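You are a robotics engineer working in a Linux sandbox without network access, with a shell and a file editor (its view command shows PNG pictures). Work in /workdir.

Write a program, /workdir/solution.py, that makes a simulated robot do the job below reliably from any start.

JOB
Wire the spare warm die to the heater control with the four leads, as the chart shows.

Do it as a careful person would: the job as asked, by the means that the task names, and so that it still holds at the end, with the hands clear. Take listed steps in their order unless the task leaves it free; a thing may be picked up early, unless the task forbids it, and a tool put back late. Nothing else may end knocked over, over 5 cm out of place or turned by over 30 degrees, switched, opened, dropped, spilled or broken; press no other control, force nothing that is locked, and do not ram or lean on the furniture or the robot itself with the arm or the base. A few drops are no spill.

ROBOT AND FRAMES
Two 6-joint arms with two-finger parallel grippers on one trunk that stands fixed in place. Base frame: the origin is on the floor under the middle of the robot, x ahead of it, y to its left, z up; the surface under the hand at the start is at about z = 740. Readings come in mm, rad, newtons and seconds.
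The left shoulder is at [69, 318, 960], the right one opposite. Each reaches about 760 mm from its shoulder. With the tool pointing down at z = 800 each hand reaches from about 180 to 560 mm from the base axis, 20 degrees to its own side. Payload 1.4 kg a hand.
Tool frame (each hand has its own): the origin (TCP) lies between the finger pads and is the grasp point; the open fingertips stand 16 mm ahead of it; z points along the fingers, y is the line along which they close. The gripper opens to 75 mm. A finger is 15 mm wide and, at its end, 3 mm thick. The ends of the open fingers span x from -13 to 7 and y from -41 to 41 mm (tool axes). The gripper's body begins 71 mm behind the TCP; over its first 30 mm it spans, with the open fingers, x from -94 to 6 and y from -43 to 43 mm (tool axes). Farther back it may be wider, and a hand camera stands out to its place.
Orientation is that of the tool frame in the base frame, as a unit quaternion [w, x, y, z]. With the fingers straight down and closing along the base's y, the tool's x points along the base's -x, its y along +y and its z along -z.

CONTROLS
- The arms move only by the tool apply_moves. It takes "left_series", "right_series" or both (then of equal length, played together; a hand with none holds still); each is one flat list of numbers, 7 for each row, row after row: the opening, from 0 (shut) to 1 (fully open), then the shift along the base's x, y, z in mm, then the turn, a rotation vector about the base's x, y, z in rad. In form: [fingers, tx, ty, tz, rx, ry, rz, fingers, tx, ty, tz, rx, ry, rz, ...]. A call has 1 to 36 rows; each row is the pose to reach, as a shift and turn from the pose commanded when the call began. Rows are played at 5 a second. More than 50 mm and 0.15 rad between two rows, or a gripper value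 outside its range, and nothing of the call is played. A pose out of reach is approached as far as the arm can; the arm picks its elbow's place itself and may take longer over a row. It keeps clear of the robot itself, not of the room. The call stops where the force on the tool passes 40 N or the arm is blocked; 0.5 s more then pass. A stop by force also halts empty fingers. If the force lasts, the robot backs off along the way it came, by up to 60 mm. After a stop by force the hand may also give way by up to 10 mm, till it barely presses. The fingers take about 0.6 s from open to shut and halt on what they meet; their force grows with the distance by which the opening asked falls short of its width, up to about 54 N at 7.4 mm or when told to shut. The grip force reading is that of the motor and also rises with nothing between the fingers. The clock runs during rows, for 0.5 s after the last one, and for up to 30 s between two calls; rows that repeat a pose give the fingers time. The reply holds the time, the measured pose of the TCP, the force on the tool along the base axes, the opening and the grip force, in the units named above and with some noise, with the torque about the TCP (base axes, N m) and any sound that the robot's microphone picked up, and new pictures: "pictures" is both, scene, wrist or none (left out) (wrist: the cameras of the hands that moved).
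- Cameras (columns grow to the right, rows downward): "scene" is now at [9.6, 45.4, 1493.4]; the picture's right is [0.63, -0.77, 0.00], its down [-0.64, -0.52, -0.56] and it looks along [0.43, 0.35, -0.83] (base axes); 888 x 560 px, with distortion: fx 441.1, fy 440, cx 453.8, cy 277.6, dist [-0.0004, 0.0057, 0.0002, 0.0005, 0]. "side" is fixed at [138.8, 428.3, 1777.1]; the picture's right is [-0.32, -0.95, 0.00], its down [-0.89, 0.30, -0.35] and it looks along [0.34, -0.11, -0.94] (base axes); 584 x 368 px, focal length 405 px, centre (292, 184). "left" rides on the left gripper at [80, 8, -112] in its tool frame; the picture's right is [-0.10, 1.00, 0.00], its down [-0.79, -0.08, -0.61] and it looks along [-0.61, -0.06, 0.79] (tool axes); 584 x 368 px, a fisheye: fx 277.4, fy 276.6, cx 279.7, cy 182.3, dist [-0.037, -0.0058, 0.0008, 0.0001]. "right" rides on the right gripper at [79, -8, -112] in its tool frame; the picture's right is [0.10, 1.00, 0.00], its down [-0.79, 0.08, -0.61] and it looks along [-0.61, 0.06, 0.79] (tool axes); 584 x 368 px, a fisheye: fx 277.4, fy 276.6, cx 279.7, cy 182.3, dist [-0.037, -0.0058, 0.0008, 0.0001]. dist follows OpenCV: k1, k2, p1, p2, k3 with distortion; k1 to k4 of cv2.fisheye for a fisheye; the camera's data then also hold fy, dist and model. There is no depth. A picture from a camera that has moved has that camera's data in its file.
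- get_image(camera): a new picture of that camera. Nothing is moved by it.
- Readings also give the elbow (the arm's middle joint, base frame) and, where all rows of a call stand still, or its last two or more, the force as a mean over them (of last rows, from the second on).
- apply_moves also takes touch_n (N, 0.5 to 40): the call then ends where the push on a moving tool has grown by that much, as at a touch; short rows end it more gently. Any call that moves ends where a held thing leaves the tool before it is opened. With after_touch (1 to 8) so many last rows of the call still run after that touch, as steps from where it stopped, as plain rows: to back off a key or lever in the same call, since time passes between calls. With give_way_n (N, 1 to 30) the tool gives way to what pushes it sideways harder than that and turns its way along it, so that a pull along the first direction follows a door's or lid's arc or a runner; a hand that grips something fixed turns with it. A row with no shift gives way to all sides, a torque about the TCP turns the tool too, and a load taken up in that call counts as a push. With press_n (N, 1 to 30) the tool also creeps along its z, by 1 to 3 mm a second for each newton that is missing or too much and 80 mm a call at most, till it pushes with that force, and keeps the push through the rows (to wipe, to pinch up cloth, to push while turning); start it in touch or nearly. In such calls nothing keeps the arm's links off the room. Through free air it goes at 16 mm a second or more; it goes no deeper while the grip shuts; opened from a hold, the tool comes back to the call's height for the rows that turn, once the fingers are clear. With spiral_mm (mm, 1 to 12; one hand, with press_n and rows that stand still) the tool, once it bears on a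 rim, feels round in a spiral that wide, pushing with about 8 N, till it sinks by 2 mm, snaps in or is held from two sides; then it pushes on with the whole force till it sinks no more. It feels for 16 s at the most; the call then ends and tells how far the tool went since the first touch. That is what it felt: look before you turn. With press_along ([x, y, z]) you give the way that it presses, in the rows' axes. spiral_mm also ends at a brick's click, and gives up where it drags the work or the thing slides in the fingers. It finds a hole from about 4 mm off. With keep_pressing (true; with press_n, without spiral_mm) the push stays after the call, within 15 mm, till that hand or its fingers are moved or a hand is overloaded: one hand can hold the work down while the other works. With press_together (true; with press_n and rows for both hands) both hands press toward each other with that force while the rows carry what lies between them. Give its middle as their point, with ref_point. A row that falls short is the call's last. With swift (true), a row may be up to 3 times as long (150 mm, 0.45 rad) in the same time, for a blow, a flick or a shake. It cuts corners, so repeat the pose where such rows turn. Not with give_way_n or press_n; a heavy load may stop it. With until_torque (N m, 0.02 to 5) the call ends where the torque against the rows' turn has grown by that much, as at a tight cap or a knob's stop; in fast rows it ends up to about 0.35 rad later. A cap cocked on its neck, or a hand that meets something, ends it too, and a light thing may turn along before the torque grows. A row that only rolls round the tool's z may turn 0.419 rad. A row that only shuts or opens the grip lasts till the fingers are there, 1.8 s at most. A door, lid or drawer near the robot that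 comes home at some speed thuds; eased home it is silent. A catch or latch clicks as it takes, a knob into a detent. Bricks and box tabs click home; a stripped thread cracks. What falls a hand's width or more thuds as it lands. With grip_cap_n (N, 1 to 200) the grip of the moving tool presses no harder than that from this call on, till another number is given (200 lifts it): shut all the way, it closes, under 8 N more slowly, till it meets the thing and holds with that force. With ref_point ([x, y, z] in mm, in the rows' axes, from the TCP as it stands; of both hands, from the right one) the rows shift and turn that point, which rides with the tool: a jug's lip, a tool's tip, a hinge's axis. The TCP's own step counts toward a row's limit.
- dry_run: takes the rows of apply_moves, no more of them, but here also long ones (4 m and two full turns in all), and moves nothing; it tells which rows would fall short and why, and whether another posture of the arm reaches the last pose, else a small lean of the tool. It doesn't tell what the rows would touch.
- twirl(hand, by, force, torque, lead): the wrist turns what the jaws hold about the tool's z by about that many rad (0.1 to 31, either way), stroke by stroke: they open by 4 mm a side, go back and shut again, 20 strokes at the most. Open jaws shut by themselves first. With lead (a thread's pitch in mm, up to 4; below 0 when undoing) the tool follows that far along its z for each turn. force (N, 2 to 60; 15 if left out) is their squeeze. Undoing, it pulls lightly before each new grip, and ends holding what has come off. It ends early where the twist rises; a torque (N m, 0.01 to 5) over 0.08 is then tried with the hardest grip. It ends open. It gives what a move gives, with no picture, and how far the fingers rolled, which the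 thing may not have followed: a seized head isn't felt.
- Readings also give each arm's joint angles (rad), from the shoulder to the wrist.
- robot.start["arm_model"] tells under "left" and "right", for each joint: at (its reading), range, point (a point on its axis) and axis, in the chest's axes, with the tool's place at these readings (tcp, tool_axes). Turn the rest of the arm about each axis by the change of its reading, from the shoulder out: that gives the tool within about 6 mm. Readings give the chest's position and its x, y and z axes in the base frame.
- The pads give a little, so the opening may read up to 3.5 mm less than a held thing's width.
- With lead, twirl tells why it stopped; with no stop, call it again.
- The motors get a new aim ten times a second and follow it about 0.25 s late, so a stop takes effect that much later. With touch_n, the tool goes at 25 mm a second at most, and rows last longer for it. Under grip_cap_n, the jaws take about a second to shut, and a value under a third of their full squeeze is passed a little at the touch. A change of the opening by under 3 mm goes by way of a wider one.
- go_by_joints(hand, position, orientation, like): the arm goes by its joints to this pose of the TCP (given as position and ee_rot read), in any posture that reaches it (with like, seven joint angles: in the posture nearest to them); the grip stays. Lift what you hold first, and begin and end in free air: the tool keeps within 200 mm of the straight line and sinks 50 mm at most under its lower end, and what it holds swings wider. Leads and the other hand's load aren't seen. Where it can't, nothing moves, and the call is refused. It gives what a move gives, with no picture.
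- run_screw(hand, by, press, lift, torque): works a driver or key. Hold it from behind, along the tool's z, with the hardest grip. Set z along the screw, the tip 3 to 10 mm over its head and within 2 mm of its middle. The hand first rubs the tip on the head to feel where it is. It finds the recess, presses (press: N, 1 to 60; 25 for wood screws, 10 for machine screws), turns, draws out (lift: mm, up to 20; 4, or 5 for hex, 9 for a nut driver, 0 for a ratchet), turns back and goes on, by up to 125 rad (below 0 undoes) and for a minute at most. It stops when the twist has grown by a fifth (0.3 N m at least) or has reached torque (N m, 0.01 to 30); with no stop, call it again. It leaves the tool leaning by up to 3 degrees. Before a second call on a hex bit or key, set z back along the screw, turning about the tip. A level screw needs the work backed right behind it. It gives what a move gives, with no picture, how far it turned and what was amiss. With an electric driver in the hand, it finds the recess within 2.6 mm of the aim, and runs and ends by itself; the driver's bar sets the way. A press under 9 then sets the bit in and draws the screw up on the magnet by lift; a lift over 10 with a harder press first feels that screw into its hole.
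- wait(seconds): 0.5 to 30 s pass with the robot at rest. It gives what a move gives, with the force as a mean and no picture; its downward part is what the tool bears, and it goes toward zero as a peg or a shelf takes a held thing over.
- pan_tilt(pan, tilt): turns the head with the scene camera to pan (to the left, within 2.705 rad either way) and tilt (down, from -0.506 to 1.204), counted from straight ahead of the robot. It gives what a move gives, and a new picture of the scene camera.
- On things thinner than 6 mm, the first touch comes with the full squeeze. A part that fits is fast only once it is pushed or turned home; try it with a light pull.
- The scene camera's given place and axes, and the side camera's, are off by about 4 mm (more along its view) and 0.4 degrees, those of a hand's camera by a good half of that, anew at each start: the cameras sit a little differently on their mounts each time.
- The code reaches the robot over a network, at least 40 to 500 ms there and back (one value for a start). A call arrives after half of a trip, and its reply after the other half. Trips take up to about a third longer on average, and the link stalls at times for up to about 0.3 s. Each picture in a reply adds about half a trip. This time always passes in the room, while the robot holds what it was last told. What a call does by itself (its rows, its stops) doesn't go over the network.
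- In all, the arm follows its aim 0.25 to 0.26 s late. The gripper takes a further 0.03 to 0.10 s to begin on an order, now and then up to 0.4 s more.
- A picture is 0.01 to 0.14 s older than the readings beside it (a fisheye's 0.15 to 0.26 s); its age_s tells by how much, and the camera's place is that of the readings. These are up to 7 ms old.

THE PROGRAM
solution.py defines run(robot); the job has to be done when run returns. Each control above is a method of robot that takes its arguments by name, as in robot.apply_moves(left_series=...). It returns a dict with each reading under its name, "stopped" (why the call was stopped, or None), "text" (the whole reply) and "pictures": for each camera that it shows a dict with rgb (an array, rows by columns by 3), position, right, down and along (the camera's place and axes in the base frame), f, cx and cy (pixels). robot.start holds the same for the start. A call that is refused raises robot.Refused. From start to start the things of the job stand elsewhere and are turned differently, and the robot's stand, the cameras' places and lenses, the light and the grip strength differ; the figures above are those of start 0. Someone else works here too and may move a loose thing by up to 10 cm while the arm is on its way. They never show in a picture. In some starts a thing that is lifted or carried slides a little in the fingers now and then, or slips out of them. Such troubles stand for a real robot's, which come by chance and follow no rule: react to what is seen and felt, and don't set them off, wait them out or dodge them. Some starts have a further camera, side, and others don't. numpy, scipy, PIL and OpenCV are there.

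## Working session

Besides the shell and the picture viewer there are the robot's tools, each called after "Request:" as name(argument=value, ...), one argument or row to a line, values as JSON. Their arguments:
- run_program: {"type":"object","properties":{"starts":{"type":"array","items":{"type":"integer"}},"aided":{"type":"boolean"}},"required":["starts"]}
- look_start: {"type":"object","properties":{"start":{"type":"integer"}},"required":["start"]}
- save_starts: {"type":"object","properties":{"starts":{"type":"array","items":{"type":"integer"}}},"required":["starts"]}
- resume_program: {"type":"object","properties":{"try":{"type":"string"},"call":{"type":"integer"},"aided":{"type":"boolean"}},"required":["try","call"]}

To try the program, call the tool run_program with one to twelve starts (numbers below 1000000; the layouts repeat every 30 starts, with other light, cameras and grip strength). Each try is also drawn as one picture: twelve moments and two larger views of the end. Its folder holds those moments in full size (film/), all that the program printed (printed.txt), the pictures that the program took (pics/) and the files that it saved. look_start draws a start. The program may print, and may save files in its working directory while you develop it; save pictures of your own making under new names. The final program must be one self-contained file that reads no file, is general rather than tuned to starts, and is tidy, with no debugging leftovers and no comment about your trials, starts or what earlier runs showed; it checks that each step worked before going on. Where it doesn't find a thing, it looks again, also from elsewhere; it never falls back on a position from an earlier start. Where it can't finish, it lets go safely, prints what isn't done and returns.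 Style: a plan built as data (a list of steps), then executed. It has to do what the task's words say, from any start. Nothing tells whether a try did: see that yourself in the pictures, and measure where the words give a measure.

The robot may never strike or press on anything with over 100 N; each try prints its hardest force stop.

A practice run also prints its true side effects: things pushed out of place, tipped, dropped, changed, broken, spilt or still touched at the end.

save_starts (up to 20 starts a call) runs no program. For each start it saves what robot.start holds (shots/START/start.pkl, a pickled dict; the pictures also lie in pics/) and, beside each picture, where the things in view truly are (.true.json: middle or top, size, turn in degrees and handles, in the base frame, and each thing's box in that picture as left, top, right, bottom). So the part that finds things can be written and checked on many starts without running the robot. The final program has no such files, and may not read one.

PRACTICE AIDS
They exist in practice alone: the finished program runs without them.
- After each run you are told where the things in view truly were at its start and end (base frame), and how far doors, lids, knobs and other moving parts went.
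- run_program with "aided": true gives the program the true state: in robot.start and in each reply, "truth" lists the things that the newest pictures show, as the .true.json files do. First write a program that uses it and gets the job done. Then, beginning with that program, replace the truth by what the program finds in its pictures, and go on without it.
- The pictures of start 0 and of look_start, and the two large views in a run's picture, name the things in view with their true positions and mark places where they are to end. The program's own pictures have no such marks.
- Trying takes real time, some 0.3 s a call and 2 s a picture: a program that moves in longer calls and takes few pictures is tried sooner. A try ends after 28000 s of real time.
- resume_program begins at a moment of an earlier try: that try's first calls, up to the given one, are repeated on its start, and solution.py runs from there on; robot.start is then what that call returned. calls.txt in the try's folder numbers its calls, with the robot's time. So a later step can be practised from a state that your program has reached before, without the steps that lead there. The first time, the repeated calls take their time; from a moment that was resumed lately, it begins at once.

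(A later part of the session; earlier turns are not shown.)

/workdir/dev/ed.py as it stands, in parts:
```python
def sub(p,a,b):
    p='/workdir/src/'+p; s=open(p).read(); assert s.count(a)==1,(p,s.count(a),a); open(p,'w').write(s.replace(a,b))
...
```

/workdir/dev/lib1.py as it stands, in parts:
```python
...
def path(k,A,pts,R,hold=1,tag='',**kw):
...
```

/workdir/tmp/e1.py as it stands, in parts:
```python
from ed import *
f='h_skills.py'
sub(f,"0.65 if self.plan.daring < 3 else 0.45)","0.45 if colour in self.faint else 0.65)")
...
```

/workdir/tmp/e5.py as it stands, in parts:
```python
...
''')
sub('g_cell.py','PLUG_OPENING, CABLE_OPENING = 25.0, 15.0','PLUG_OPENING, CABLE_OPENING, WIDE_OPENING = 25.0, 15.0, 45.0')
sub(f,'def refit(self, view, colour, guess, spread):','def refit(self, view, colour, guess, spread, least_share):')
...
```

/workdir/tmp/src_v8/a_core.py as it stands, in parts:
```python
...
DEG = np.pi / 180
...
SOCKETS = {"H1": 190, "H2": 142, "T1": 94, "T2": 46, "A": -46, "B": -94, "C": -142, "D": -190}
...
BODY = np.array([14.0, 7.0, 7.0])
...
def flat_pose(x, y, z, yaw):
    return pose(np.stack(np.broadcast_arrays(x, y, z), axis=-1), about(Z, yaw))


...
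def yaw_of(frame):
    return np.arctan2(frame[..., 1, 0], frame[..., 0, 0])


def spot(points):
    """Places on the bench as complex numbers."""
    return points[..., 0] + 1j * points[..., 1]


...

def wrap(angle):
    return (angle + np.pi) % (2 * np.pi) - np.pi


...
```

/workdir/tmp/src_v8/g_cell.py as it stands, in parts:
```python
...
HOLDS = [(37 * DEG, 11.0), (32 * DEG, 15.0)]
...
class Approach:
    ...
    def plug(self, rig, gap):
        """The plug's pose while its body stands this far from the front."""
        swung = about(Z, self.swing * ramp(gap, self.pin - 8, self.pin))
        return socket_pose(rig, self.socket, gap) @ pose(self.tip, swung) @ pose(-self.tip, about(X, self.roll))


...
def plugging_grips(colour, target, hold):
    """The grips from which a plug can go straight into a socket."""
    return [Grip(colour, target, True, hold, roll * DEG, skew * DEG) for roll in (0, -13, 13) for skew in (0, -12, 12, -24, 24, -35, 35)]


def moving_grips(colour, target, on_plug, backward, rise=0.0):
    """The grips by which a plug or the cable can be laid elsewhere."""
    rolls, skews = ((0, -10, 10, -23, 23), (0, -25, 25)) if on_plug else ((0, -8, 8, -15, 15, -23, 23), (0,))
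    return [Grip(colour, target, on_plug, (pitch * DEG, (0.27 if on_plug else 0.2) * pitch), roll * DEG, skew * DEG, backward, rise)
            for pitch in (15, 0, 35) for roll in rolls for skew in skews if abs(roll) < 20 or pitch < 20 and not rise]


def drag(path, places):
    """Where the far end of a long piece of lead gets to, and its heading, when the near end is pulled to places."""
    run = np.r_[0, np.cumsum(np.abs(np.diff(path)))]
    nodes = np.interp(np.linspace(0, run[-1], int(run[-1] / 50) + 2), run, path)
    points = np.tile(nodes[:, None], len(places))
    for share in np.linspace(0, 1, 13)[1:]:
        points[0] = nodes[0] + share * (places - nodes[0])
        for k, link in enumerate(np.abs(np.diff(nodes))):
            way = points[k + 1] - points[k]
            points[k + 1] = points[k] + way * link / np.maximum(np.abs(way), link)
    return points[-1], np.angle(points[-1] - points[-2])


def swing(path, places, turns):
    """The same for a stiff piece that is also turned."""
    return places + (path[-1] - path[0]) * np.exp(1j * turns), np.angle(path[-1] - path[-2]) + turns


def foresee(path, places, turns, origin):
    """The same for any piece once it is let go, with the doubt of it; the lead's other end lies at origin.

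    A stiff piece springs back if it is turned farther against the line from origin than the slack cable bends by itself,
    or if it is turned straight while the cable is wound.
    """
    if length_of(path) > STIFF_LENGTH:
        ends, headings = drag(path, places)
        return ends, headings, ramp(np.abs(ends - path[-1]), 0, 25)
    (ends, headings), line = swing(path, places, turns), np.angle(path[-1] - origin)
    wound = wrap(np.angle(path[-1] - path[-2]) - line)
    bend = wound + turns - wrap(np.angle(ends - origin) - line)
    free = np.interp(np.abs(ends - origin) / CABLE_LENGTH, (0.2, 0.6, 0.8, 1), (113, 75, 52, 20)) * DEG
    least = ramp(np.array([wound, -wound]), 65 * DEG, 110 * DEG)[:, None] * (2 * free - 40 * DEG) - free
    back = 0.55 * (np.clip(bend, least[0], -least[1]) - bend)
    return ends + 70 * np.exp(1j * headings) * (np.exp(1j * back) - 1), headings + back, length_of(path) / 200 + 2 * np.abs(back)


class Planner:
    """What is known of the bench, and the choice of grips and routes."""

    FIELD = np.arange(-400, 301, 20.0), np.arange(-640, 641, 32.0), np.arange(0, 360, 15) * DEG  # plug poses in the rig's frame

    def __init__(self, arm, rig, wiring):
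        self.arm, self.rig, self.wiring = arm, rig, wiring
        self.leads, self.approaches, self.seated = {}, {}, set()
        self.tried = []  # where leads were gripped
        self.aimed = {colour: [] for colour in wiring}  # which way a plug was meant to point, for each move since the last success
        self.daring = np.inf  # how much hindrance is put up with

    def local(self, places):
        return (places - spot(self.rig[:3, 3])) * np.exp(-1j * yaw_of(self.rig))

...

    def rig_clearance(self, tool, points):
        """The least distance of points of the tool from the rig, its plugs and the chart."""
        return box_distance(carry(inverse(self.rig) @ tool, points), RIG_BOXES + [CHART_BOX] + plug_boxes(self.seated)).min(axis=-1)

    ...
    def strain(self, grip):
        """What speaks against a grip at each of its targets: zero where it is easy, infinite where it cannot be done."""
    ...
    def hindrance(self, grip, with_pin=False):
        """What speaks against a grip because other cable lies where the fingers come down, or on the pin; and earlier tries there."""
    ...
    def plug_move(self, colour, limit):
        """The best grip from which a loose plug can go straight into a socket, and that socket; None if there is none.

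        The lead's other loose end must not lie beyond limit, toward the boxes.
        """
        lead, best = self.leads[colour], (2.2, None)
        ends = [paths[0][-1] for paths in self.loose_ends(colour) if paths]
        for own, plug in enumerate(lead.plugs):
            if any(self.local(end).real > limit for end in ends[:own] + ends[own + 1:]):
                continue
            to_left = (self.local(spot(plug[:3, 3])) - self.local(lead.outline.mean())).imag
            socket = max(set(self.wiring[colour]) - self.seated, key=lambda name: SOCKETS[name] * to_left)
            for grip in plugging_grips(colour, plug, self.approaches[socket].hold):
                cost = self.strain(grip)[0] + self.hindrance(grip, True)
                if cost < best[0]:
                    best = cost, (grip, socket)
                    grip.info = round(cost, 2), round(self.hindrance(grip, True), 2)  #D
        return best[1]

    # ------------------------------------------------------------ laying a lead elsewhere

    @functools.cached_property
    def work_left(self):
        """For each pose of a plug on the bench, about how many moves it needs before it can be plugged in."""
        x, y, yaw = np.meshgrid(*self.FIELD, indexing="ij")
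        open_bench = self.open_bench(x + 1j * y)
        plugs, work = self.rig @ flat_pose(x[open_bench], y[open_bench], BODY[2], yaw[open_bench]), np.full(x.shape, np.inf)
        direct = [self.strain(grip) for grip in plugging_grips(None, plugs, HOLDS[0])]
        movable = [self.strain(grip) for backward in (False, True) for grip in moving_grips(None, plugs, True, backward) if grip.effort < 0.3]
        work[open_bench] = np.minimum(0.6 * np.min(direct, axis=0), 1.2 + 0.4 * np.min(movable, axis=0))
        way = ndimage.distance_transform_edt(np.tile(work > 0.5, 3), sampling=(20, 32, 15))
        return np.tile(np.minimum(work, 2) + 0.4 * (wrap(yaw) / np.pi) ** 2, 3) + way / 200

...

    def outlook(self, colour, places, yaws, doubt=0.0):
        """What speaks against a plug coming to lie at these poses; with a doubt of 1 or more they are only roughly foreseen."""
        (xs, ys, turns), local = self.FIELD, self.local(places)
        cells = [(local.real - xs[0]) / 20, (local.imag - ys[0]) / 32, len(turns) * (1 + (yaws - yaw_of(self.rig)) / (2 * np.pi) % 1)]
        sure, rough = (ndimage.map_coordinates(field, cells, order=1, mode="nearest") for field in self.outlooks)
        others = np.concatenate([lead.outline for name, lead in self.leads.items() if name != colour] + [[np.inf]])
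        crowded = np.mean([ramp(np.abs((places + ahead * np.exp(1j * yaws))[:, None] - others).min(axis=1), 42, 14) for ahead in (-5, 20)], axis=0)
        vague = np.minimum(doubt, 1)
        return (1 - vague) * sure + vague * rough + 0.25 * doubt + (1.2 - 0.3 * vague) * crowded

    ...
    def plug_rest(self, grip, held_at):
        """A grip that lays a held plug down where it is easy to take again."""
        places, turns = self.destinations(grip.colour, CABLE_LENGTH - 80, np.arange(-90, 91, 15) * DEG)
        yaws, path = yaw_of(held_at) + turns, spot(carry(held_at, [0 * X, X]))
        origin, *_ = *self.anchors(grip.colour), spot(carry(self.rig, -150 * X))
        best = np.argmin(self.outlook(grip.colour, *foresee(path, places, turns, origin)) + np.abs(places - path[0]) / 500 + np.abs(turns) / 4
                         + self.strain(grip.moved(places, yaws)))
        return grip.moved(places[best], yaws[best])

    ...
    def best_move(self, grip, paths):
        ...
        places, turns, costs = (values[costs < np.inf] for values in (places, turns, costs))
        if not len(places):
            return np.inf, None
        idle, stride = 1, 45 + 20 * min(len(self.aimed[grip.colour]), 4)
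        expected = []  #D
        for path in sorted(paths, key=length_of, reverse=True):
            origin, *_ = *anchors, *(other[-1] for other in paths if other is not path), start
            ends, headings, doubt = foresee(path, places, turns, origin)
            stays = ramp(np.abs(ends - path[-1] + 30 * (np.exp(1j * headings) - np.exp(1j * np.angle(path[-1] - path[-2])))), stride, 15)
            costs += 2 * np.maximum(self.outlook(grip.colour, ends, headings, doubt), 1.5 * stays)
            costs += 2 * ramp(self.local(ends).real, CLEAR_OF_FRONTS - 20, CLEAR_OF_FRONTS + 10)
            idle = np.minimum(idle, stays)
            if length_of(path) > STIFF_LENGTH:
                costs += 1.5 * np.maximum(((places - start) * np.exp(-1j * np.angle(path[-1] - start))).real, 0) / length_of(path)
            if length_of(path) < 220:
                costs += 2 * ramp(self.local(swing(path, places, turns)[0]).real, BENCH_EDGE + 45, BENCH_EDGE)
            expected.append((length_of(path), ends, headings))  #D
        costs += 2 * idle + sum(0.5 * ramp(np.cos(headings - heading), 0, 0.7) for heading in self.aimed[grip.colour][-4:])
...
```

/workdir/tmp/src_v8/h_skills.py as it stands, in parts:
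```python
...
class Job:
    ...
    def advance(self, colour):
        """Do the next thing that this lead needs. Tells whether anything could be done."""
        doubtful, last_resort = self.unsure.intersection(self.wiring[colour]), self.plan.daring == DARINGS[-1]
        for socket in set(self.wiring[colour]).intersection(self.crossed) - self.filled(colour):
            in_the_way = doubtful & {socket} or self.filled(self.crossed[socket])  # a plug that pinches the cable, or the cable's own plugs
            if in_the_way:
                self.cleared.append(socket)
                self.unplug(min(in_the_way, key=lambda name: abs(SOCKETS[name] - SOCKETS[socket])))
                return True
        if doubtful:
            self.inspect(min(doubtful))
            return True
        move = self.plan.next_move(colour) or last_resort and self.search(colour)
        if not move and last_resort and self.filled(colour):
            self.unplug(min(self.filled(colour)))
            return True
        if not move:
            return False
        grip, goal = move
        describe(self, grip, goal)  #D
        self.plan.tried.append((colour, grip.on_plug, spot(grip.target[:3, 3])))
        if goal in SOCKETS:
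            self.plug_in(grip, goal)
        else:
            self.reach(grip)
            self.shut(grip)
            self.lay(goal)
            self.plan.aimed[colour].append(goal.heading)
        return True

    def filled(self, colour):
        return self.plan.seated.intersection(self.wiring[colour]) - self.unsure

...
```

View /workdir/tmp/a.png

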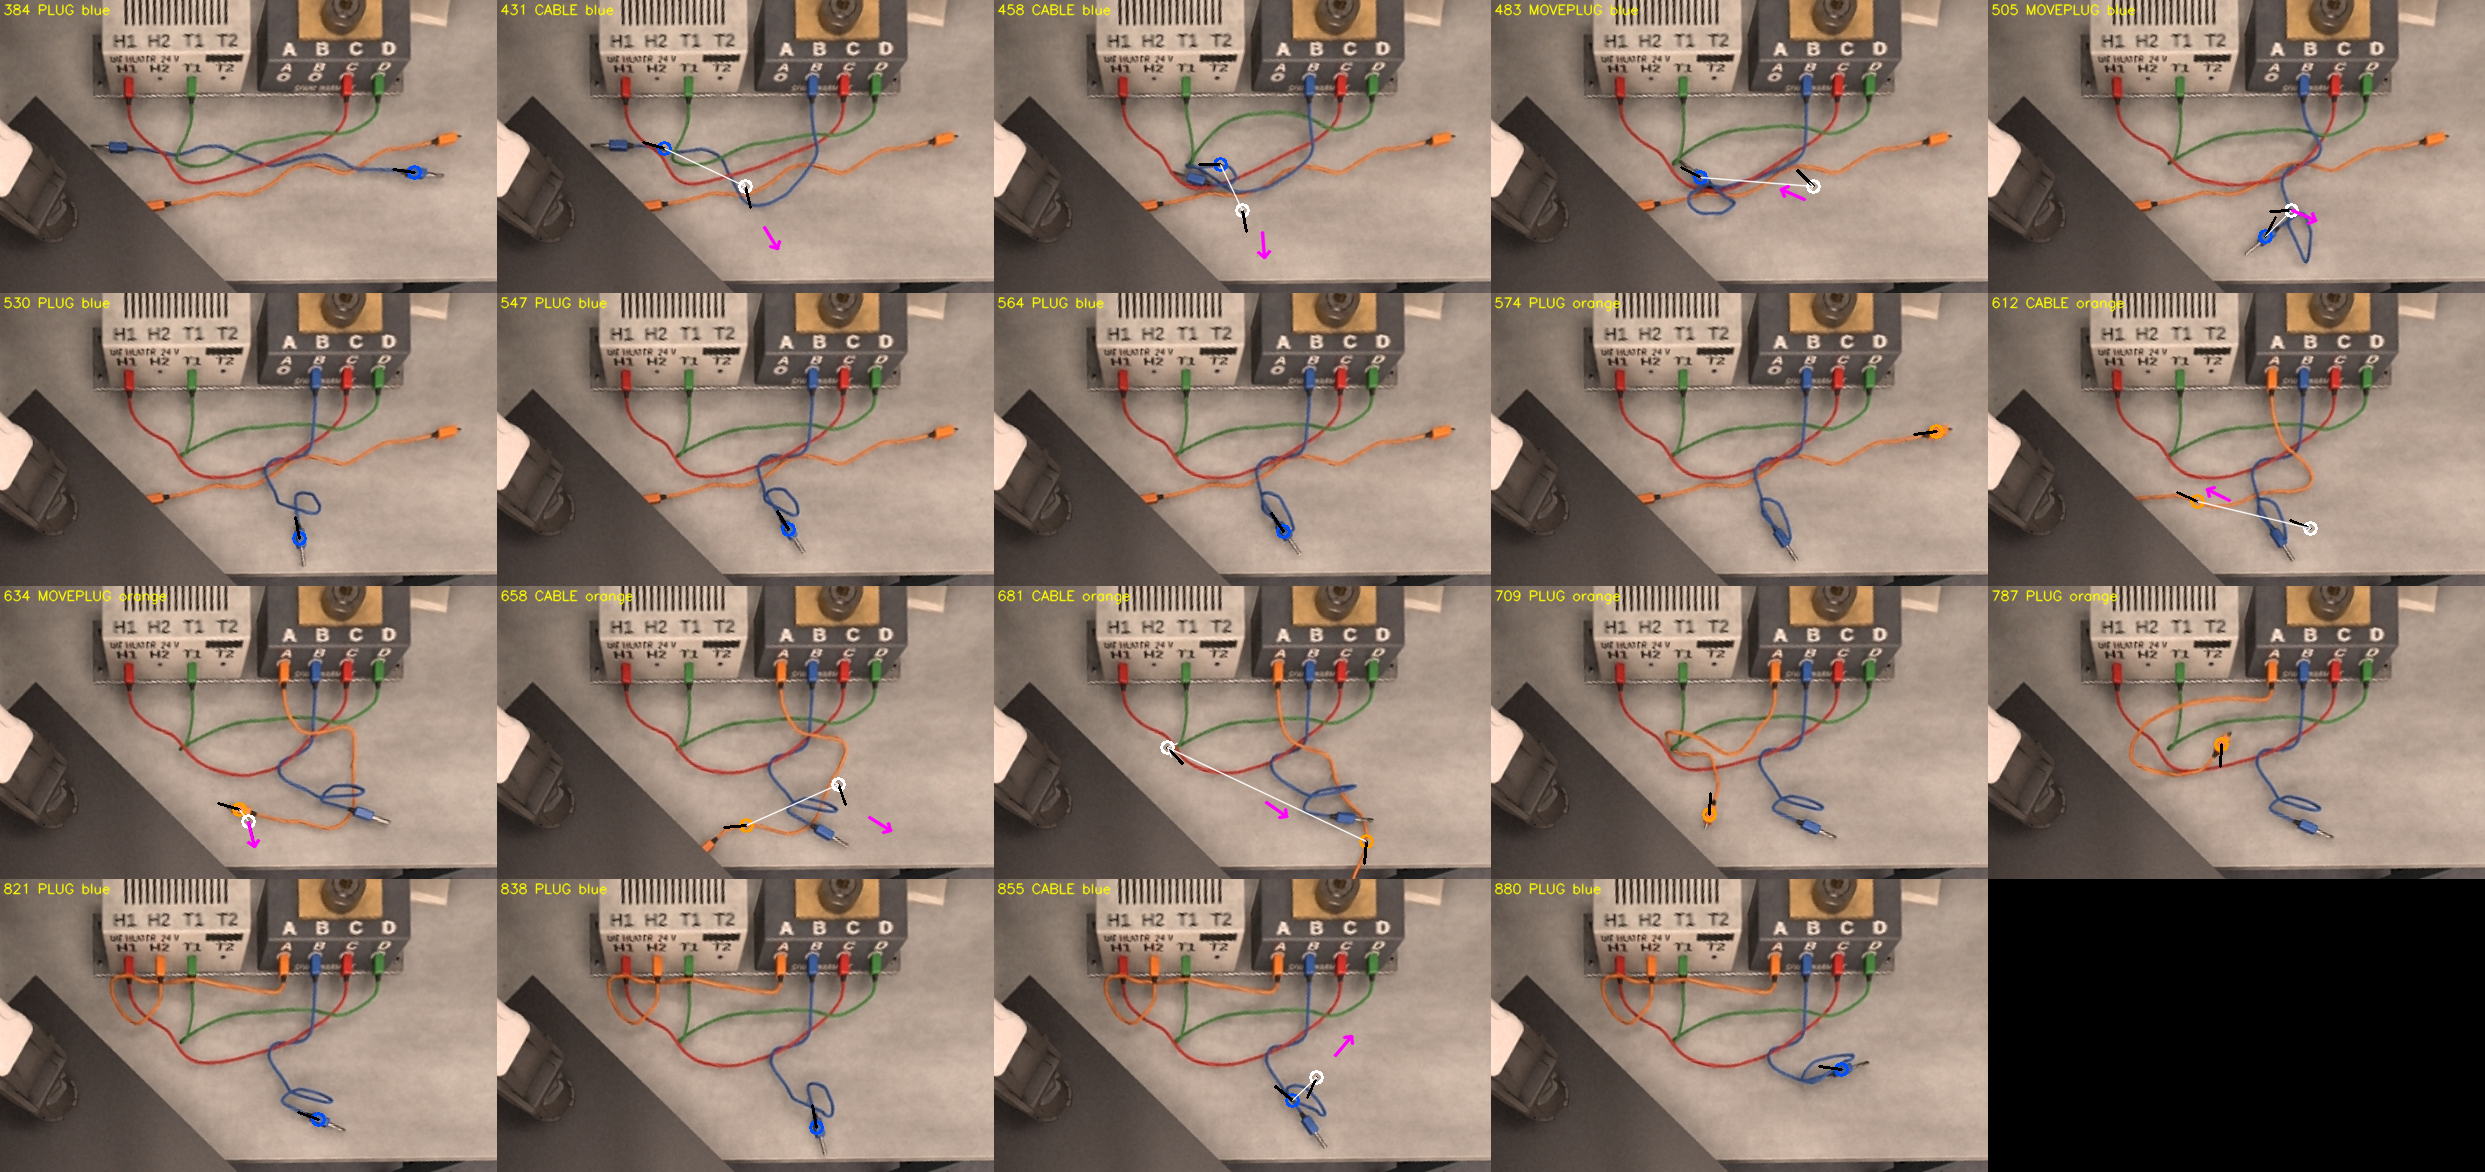

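```bash
cd /workdir; awk -F'[][]' '$2>=392 && $2<=491 || $2>=582 && $2<=633' runs/043_start196/debug.txt | grep -v "fits\|trail\|gap [^H]\|gap H2" | cut -c1-120 | awk '!/push/ || NR%3==0'
```

```text
[408]      refit [3.5 0.3 1.1] hold [-17.7   0.9   6.8] 0.89
[412]       push 0 [-7.2 -0.1 -0.5] [-1.   0.9] ([280.0, 379.0, 782.0], 91)
[415]       push 6 [-6.3  0.  -0.3] [-0.8  1.8] ([280.0, 380.0, 783.0], 90)
[418]       push 12 [ 0.  -0.2  0.9] [-0.7  1.3] ([285.0, 384.0, 784.0], 92)
[420]      REGRIP 1.289405956888654
[425]       push 9 [1.8 0.4 0.1] [0. 0.] ([284.0, 384.0, 783.0], 94)
[428]       push 18 [ 2.1  0.7 -0.2] [0. 0.] ([285.0, 384.0, 783.0], 94)
[429]      REGRIP 3.552713678800501e-15
[431]       push 0 [ 2.8 -0.6  0.1] [0. 0.] ([284.0, 384.0, 783.0], 94)
[435]       push 12 [ 2.7  0.6 -0.4] [0. 0.] ([284.0, 384.0, 783.0], 95)
[438]       push 21 [ 3.5  1.1 -0.4] [0. 0.] ([285.0, 384.0, 783.0], 95)
[439]    .. heard: snap
[440]       push 15 [ 3.6  0.5 -0.2] [0. 0.] ([285.0, 385.0, 783.0], 95)
[448] survey {'red': (0, 32), 'orange': (1, 49), 'green': (0, 45), 'blue': (0, 35)}
[448] gap H1 -4.1 -1.2 0.88
[448] UNPLUG H1
[451] gap H1 -5.1 0.0 1.04
[455]      shut 13.0
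[458]    .. left hand out of reach, approached as far as the arm can: row 1 (row 1: the arm would meet the robot's body;
[458] PRINT Setback: the robot's own body is in the way
[465] survey {'red': (0, 33), 'orange': (1, 50), 'green': (0, 45), 'blue': (0, 35)}
[465] UNPLUG C
[472]      shut 13.0
[473]       push 0 [-2.1  0.2  0.5] [0. 0.] ([521.0, 150.0, 784.0], 91)
[476]       push -9 [-6.9  0.6 -0.4] [0. 0.] ([519.0, 149.0, 784.0], 92)
[479]    .. heard: pop
[482]    off [-7.1 22.8 -2.1]
[487] route risk 22.1
[491] survey {'red': (2, 39), 'orange': (1, 51), 'green': (0, 43), 'blue': (0, 34)}
[491]   PLUG orange [-214. -194. -102.] -> A style 37 0 0  (0.0, 0.0)
[584] survey {'red': (2, 34), 'orange': (0, 46), 'green': (0, 39), 'blue': (0, 34)}
[587] gap H1 -5.9 -1.4 0.98
[591]      shut 2.9
[591] PRINT Setback: the red lead is not properly in the fingers
[598] survey {'red': (2, 32), 'orange': (0, 45), 'green': (0, 40), 'blue': (0, 33)}
[601] gap H1 -1.8 -1.2 1.14
[605]      shut 2.9
[605] PRINT Setback: the red lead is not properly in the fingers
[612] survey {'red': (2, 35), 'orange': (0, 47), 'green': (0, 40), 'blue': (0, 36)}
[615] gap H1 8.7 -2.3 1.21
[619]      shut 2.9
[619] PRINT Setback: the red lead is not properly in the fingers
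[626] survey {'red': (1, 40), 'orange': (0, 49), 'green': (0, 39), 'blue': (0, 36)}
[629] gap H1 14.8 -3.0 1.22
[633] survey {'red': (1, 40), 'orange': (0, 49), 'green': (0, 39), 'blue': (0, 35)}
[633]   PLUG red [-149. -136.  -27.] -> C style 37 0 0  (0.0, 0.0)
```

```bash
cd /workdir; awk -F'[][]' '$2>=96 && $2<=165' runs/043_start192/debug.txt | grep -v "fits\|trail" | cut -c1-120 | awk '!/push/ || NR%2==0'; awk -F'[][]' '$2>=227 && $2<=236' runs/043_start234/debug.txt | grep -v "fits\|trail\|gap" | cut -c1-150; awk -F'[][]' '$2>=644 && $2<=695' runs/043_start234/debug.txt | grep -v "fits\|trail\|gap" | cut -c1-170
```

```text
[97]    !! stopped stopped in row 4 (left hand): the arm was blocked; the commanded pose is now the measured one
[98]       push 0 [-20.2   2.5  -0.7] [0. 0.] ([517.0, 140.0, 782.0], 96)
[100]       push -3 [-21.3  -0.6  -0.3] [0. 0.] ([517.0, 140.0, 781.0], 97)
[102]       push -9 [-27.5  -1.2  -0.7] [0. 0.] ([511.0, 140.0, 781.0], 97)
[104]      refit [-0.  -0.1  0.2] hold [-7.1  1.1  8.6] 0.95
[108]       push 3 [-30.5   1.6  -2. ] [-0.8 -1.2] ([507.0, 140.0, 783.0], 96)
[110]       push 6 [-30.5   2.4  -2.6] [-2.8  1.2] ([508.0, 140.0, 783.0], 95)
[112]       push 0 [-34.7   1.5  -0. ] [0. 0.] ([504.0, 142.0, 785.0], 96)
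[114]       push -0.0 [-41.5   1.1   0.5] [0. 0.] ([497.0, 142.0, 785.0], 96)
[115]      refit [-0.8  0.6 -0.1] hold [-6.3  0.5  8.7] 0.79
[118]       push 0 [-32.1   0.    0.4] [-0. -1.] ([507.0, 139.0, 781.0], 96)
[120]       push 1 [-24.1   2.2   1.3] [-1.5 -2.1] ([514.0, 140.0, 782.0], 96)
[122]       push 7 [-22.6   3.1   1. ] [-4.4 -3.5] ([515.0, 140.0, 782.0], 95)
[124]       push 13 [-21.3   4.1   1. ] [-7.  -4.6] ([517.0, 140.0, 782.0], 96)
[126]       push 0 [-21.7   0.4   1.7] [0. 0.] ([517.0, 140.0, 781.0], 97)
[128]       push -6 [-23.   -1.8   1.5] [0. 0.] ([517.0, 140.0, 781.0], 97)
[132] PRINT Setback: the green plug sticks in D
[137] survey {'red': (2, 48), 'orange': (2, 49), 'green': (1, 45), 'blue': (2, 39)}
[137] gap T1 -3.1 3.3 1.21
[141] gap D 20.7 1.1 1.25
[145]      shut 12.8
[147]       push 3 [-18.2   2.3   1.4] [0. 0.] ([517.0, 140.0, 784.0], 92)
[149]       push 6 [-13.7   3.    1.7] [0. 0.] ([522.0, 140.0, 784.0], 92)
[151]       push 9 [-11.6   3.7   1.2] [0. 0.] ([524.0, 140.0, 784.0], 91)
[153]    !! stopped stopped in row 4 (left hand): the arm was blocked; the commanded pose is now the measured one
[154]       push 15 [-3.4  4.6  1.3] [0. 0.] ([532.0, 140.0, 784.0], 92)
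[155]    .. heard: snap
[155]       push 15 [-0.  5.  1.] [0. 0.] ([535.0, 140.0, 784.0], 92)
[157]       push 0 [-0.2  2.1  2.5] [0. 0.] ([535.0, 140.0, 784.0], 92)
[165] survey {'red': (2, 45), 'orange': (2, 49), 'green': (0, 46), 'blue': (2, 38)}
[165] gap T1 -3.1 3.4 1.22
[165] gap D 0.9 7.3 1.17
[165]   PLUG red [-145. -342.  -70.] -> C style 37 0 0  (0.0, 0.0)
[227] survey {'red': (1, 47), 'orange': (2, 55), 'green': (0, 44), 'blue': (1, 32)}
[227]   MOVEPLUG red [-133.  199.   79.] -> [-110.  -30.   19.] expect [-109.  -30.   19.] style 15 23 -25  (2.18, 1.02, [1]) plugs [array([-133.,  19
[230]      plug seen [-4.3  3.   1.9] 3 1.3 1.0
[231]      plug seen [-0.6  1.7  0.4] 0 1.3 1.0
[233]      down [-1.3 -2.8  2.4]
[234]    !! stopped stopped in row 1 (left hand): the force on the tool passed its limit at 40 N (the readings are from after the stop); the commanded
[234]      shut 0.0
[234] PRINT Setback: the red lead is not properly in the fingers
[644] survey {'red': (0, 42), 'orange': (1, 48), 'green': (0, 43), 'blue': (0, 36)}
[644]   MOVEPLUG orange [-214.  106.   94.] -> [-230.  -90. -161.] expect [-231.  -90. -161.] style 0 -23 155  (1.06, 1.59, [1]) plugs [array([-214.,  106.,   94.])]
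[648]      plug seen [-6.2  2.3  2.6] -2 1.0 0.94
[649]      plug seen [-0.8 -1.3 -0. ] 0 1.03 0.79
[651]      down [-2.5 -1.5  2.8]
[652]      shut 14.0
[670] survey {'red': (0, 45), 'orange': (1, 52), 'green': (0, 44), 'blue': (0, 42)}
[670]   MOVEPLUG orange [-269.  -74.  118.] -> [-230. -120. -167.] expect [-231. -120. -167.] style 0 0 180  (0.18, 1.64, [1]) plugs [array([-269.,  -74.,  118.])]
[673]      plug seen [-3.1 -2.  -1.1] 3 1.3 0.98
[674]      plug seen [-1.9  0.7  2.4] 0 1.3 0.83
[676]      down [-0.5  0.3  2.3]
[677]      shut 12.9
[689]    .. heard: thud
[695] survey {'red': (0, 43), 'orange': (1, 55), 'green': (0, 41), 'blue': (0, 39)}
[695]   PLUG orange [-267. -107.  130.] -> H2 style 37 0 35  (1.13, 0.0)
```

```bash
cd /workdir; cat > tmp/e.py <<'EOF'
from ed import *
sub('a_core.py', '''def wrap(angle):''', '''def heading_of(path):
    return np.angle(path[-1] - path[-2])


def wrap(angle):''')
g='g_cell.py'
sub(g, 'return points[-1], np.angle(points[-1] - points[-2])', 'return points[-1], heading_of(path) + wrap(heading_of(points) - heading_of(path))')
sub(g, 'np.exp(1j * turns), np.angle(path[-1] - path[-2]) + turns', 'np.exp(1j * turns), heading_of(path) + turns')
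sub(g, 'wound = wrap(np.angle(path[-1] - path[-2]) - line)', 'wound = wrap(heading_of(path) - line)')
sub(g, 'np.exp(1j * np.angle(path[-1] - path[-2])))), stride, 15)', 'np.exp(1j * heading_of(path)))), stride, 15)')
sub(g, 'np.arange(0, 360, 15) * DEG  # plug poses', 'np.arange(-180, 180, 15) * DEG  # plug poses')
sub(g, '''    def rig_clearance(self, tool, points):''', '''    def cable_heading(self, colour, yaw):
        """A loose plug's heading in the rig's frame, counted the way round that leaves no twist in the cable once the plug is in."""
        middle = sum(-80 * DEG * np.sign(SOCKETS[socket]) for socket in self.seated.intersection(self.wiring[colour]))
        return middle + wrap(yaw - yaw_of(self.rig) - middle)

    def wrist_heading(self, plug):
        """The same, counted the way round that the wrist turns it."""
        azimuth = np.angle(spot(plug[..., :3, 3] - self.arm.shoulder))
        return wrap(azimuth - yaw_of(self.rig)) + wrap(yaw_of(plug) - azimuth)

    def rig_clearance(self, tool, points):''')
sub(g, '''        The lead's other loose end must not lie beyond limit, toward the boxes.
''', '''        The lead's other loose end must not lie beyond limit, toward the boxes. A twist in the cable is put up with only after long trying.
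''')
sub(g, '''            if any(self.local(end).real > limit for end in ends[:own] + ends[own + 1:]):
                continue
''', '''            twists = abs(self.cable_heading(colour, yaw_of(plug)) - self.wrist_heading(plug)) > np.pi
            if any(self.local(end).real > limit for end in ends[:own] + ends[own + 1:]) or twists and len(self.aimed[colour]) + self.daring < 8:
                continue
''')
sub(g, 'cost = self.strain(grip)[0] + self.hindrance(grip, True)', 'cost = self.strain(grip)[0] + self.hindrance(grip, True) + twists / 2')
s=open('src/'+g).read()
a=s.index('        """For each pose of a plug on the bench, about how'); b=s.index('    @functools.cached_property\n    def outlooks')
s=s[:a]+'''        """For each pose of a plug on the bench, over three full turns, about how many moves it needs before it can be plugged in."""
        x, y, yaw = np.meshgrid(*self.FIELD, indexing="ij")
        open_bench, plugs = self.open_bench(x + 1j * y), self.rig @ flat_pose(x, y, BODY[2], yaw)
        moving = [grip for backward in (False, True) for grip in moving_grips(None, plugs[open_bench], True, backward) if grip.effort < 0.3]
        direct, movable = np.full((2, *x.shape), np.inf)
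        direct[open_bench] = np.min([self.strain(grip) for grip in plugging_grips(None, plugs[open_bench], HOLDS[0])], axis=0)
        movable[open_bench] = np.min([self.strain(grip) for grip in moving], axis=0)
        headings = np.dstack([yaw + 2 * np.pi * count for count in (-1, 0, 1)])
        direct = np.where(np.abs(headings - np.tile(self.wrist_heading(plugs), 3)) < np.pi, np.tile(direct, 3), np.inf)
        work = np.minimum(0.6 * direct, 1.2 + 0.4 * np.tile(movable, 3))
        way = ndimage.distance_transform_edt(work > 0.5, sampling=(20, 32, 15))
        return np.minimum(work, 2) + 0.4 * (headings / np.pi) ** 2 + way / 200

'''+s[b:]
open('src/'+g,'w').write(s)
sub(g, '''    def outlook(self, colour, places, yaws, doubt=0.0):
        """What speaks against a plug coming to lie at these poses; with a doubt of 1 or more they are only roughly foreseen."""
        (xs, ys, turns), local = self.FIELD, self.local(places)
        cells = [(local.real - xs[0]) / 20, (local.imag - ys[0]) / 32, len(turns) * (1 + (yaws - yaw_of(self.rig)) / (2 * np.pi) % 1)]
''', '''    def outlook(self, colour, path, places, yaws, doubt):
        """What speaks against the plug at the end of path coming to these poses; with a doubt of 1 or more they are only roughly foreseen."""
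        (xs, ys, turns), local = self.FIELD, self.local(places)
        headings = self.cable_heading(colour, heading_of(path)) + yaws - heading_of(path)
        cells = [(local.real - xs[0]) / 20, (local.imag - ys[0]) / 32, len(turns) * (1.5 + headings / (2 * np.pi))]
''')
sub(g, 'self.outlook(grip.colour, *foresee(path, places, turns, origin))', 'self.outlook(grip.colour, path, *foresee(path, places, turns, origin))')
sub(g, 'self.outlook(grip.colour, ends, headings, doubt)', 'self.outlook(grip.colour, path, ends, headings, doubt)')
sub('h_skills.py', '''        for socket in set(self.wiring[colour]).intersection(self.crossed) - self.filled(colour):
            in_the_way = doubtful & {socket} or self.filled(self.crossed[socket])  # a plug that pinches the cable, or the cable's own plugs
            if in_the_way:
''', '''        for socket in set(self.wiring[colour]).intersection(self.crossed) - self.caught:  # first the plug that pinches a cable, then that cable's
            in_the_way = doubtful & {socket} or socket in self.cleared and self.caught.intersection(self.wiring[self.crossed[socket]])
            if in_the_way:
''')
EOF
PYTHONPATH=dev python3 tmp/e.py; dev/mk.sh; python3 dev/replan.py 043_start196 352:r 378:r 043_start225 431:b 458:b 612:o 634:o 043_start234 644:o 043_start195 86:g 368:r 635:o 043_start204 385:o 041_start166 142:b
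```

```text
builtTraceback (most recent call last):
  File "/workdir/dev/replan.py", line 21, in <module>
    t0=time.time(); m=p.next_move(c)
                      ~~~~~~~~~~~^^^
  File "/workdir/tmp/sol_lib.py", line 1271, in next_move
    return self.plug_move(colour, CLEAR_OF_FRONTS + impatience) or self.relay(colour) or self.plug_move(colour, np.inf)
                                                                   ~~~~~~~~~~^^^^^^^^
  File "/workdir/tmp/sol_lib.py", line 1262, in relay
    more, there = self.best_move(grip, paths)
                  ~~~~~~~~~~~~~~^^^^^^^^^^^^^
  File "/workdir/tmp/sol_lib.py", line 1238, in best_move
    costs += 2 * np.maximum(self.outlook(grip.colour, path, ends, headings, doubt), 1.5 * stays)
                            ~~~~~~~~~~~~^^^^^^^^^^^^^^^^^^^^^^^^^^^^^^^^^^^^^^^^^^
  File "/workdir/tmp/sol_lib.py", line 1142, in outlook
    sure, rough = (ndimage.map_coordinates(field, cells, order=1, mode="nearest") for field in self.outlooks)
                                                                                               ^^^^^^^^^^^^^
    val = self.func(instance)
  File "/workdir/tmp/sol_lib.py", line 1135, in outlooks
    return [ndimage.gaussian_filter(self.work_left, spread, mode="nearest") for spread in ((0.6, 0.4, 1), (1.4, 0.9, 3))]
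                                    ^^^^^^^^^^^^^^
    val = self.func(instance)
  File "/workdir/tmp/sol_lib.py", line 1121, in work_left
    open_bench, plugs = self.open_bench(x + 1j * y), self.rig @ flat_pose(x, y, BODY[2], yaw)
                                                                ~~~~~~~~~^^^^^^^^^^^^^^^^^^^^
  File "/workdir/tmp/sol_lib.py", line 64, in flat_pose
    return pose(np.stack(np.broadcast_arrays(x, y, z), axis=-1), about(Z, yaw))
                                                                 ~~~~~^^^^^^^^
  File "/workdir/tmp/sol_lib.py", line 50, in about
    return turn(np.multiply.outer(angle, axis))
  File "/workdir/tmp/sol_lib.py", line 46, in turn
    return Rotation.from_rotvec(vector).as_matrix()
           ~~~~~~~~~~~~~~~~~~~~^^^^^^^^
  File "scipy/spatial/transform/_rotation.pyx", line 1280, in scipy.spatial.transform._rotation.Rotation.from_rotvec
ValueError: Expected `rot_vec` to have shape (3,) or (N, 3), got (36, 41, 24, 3)
```

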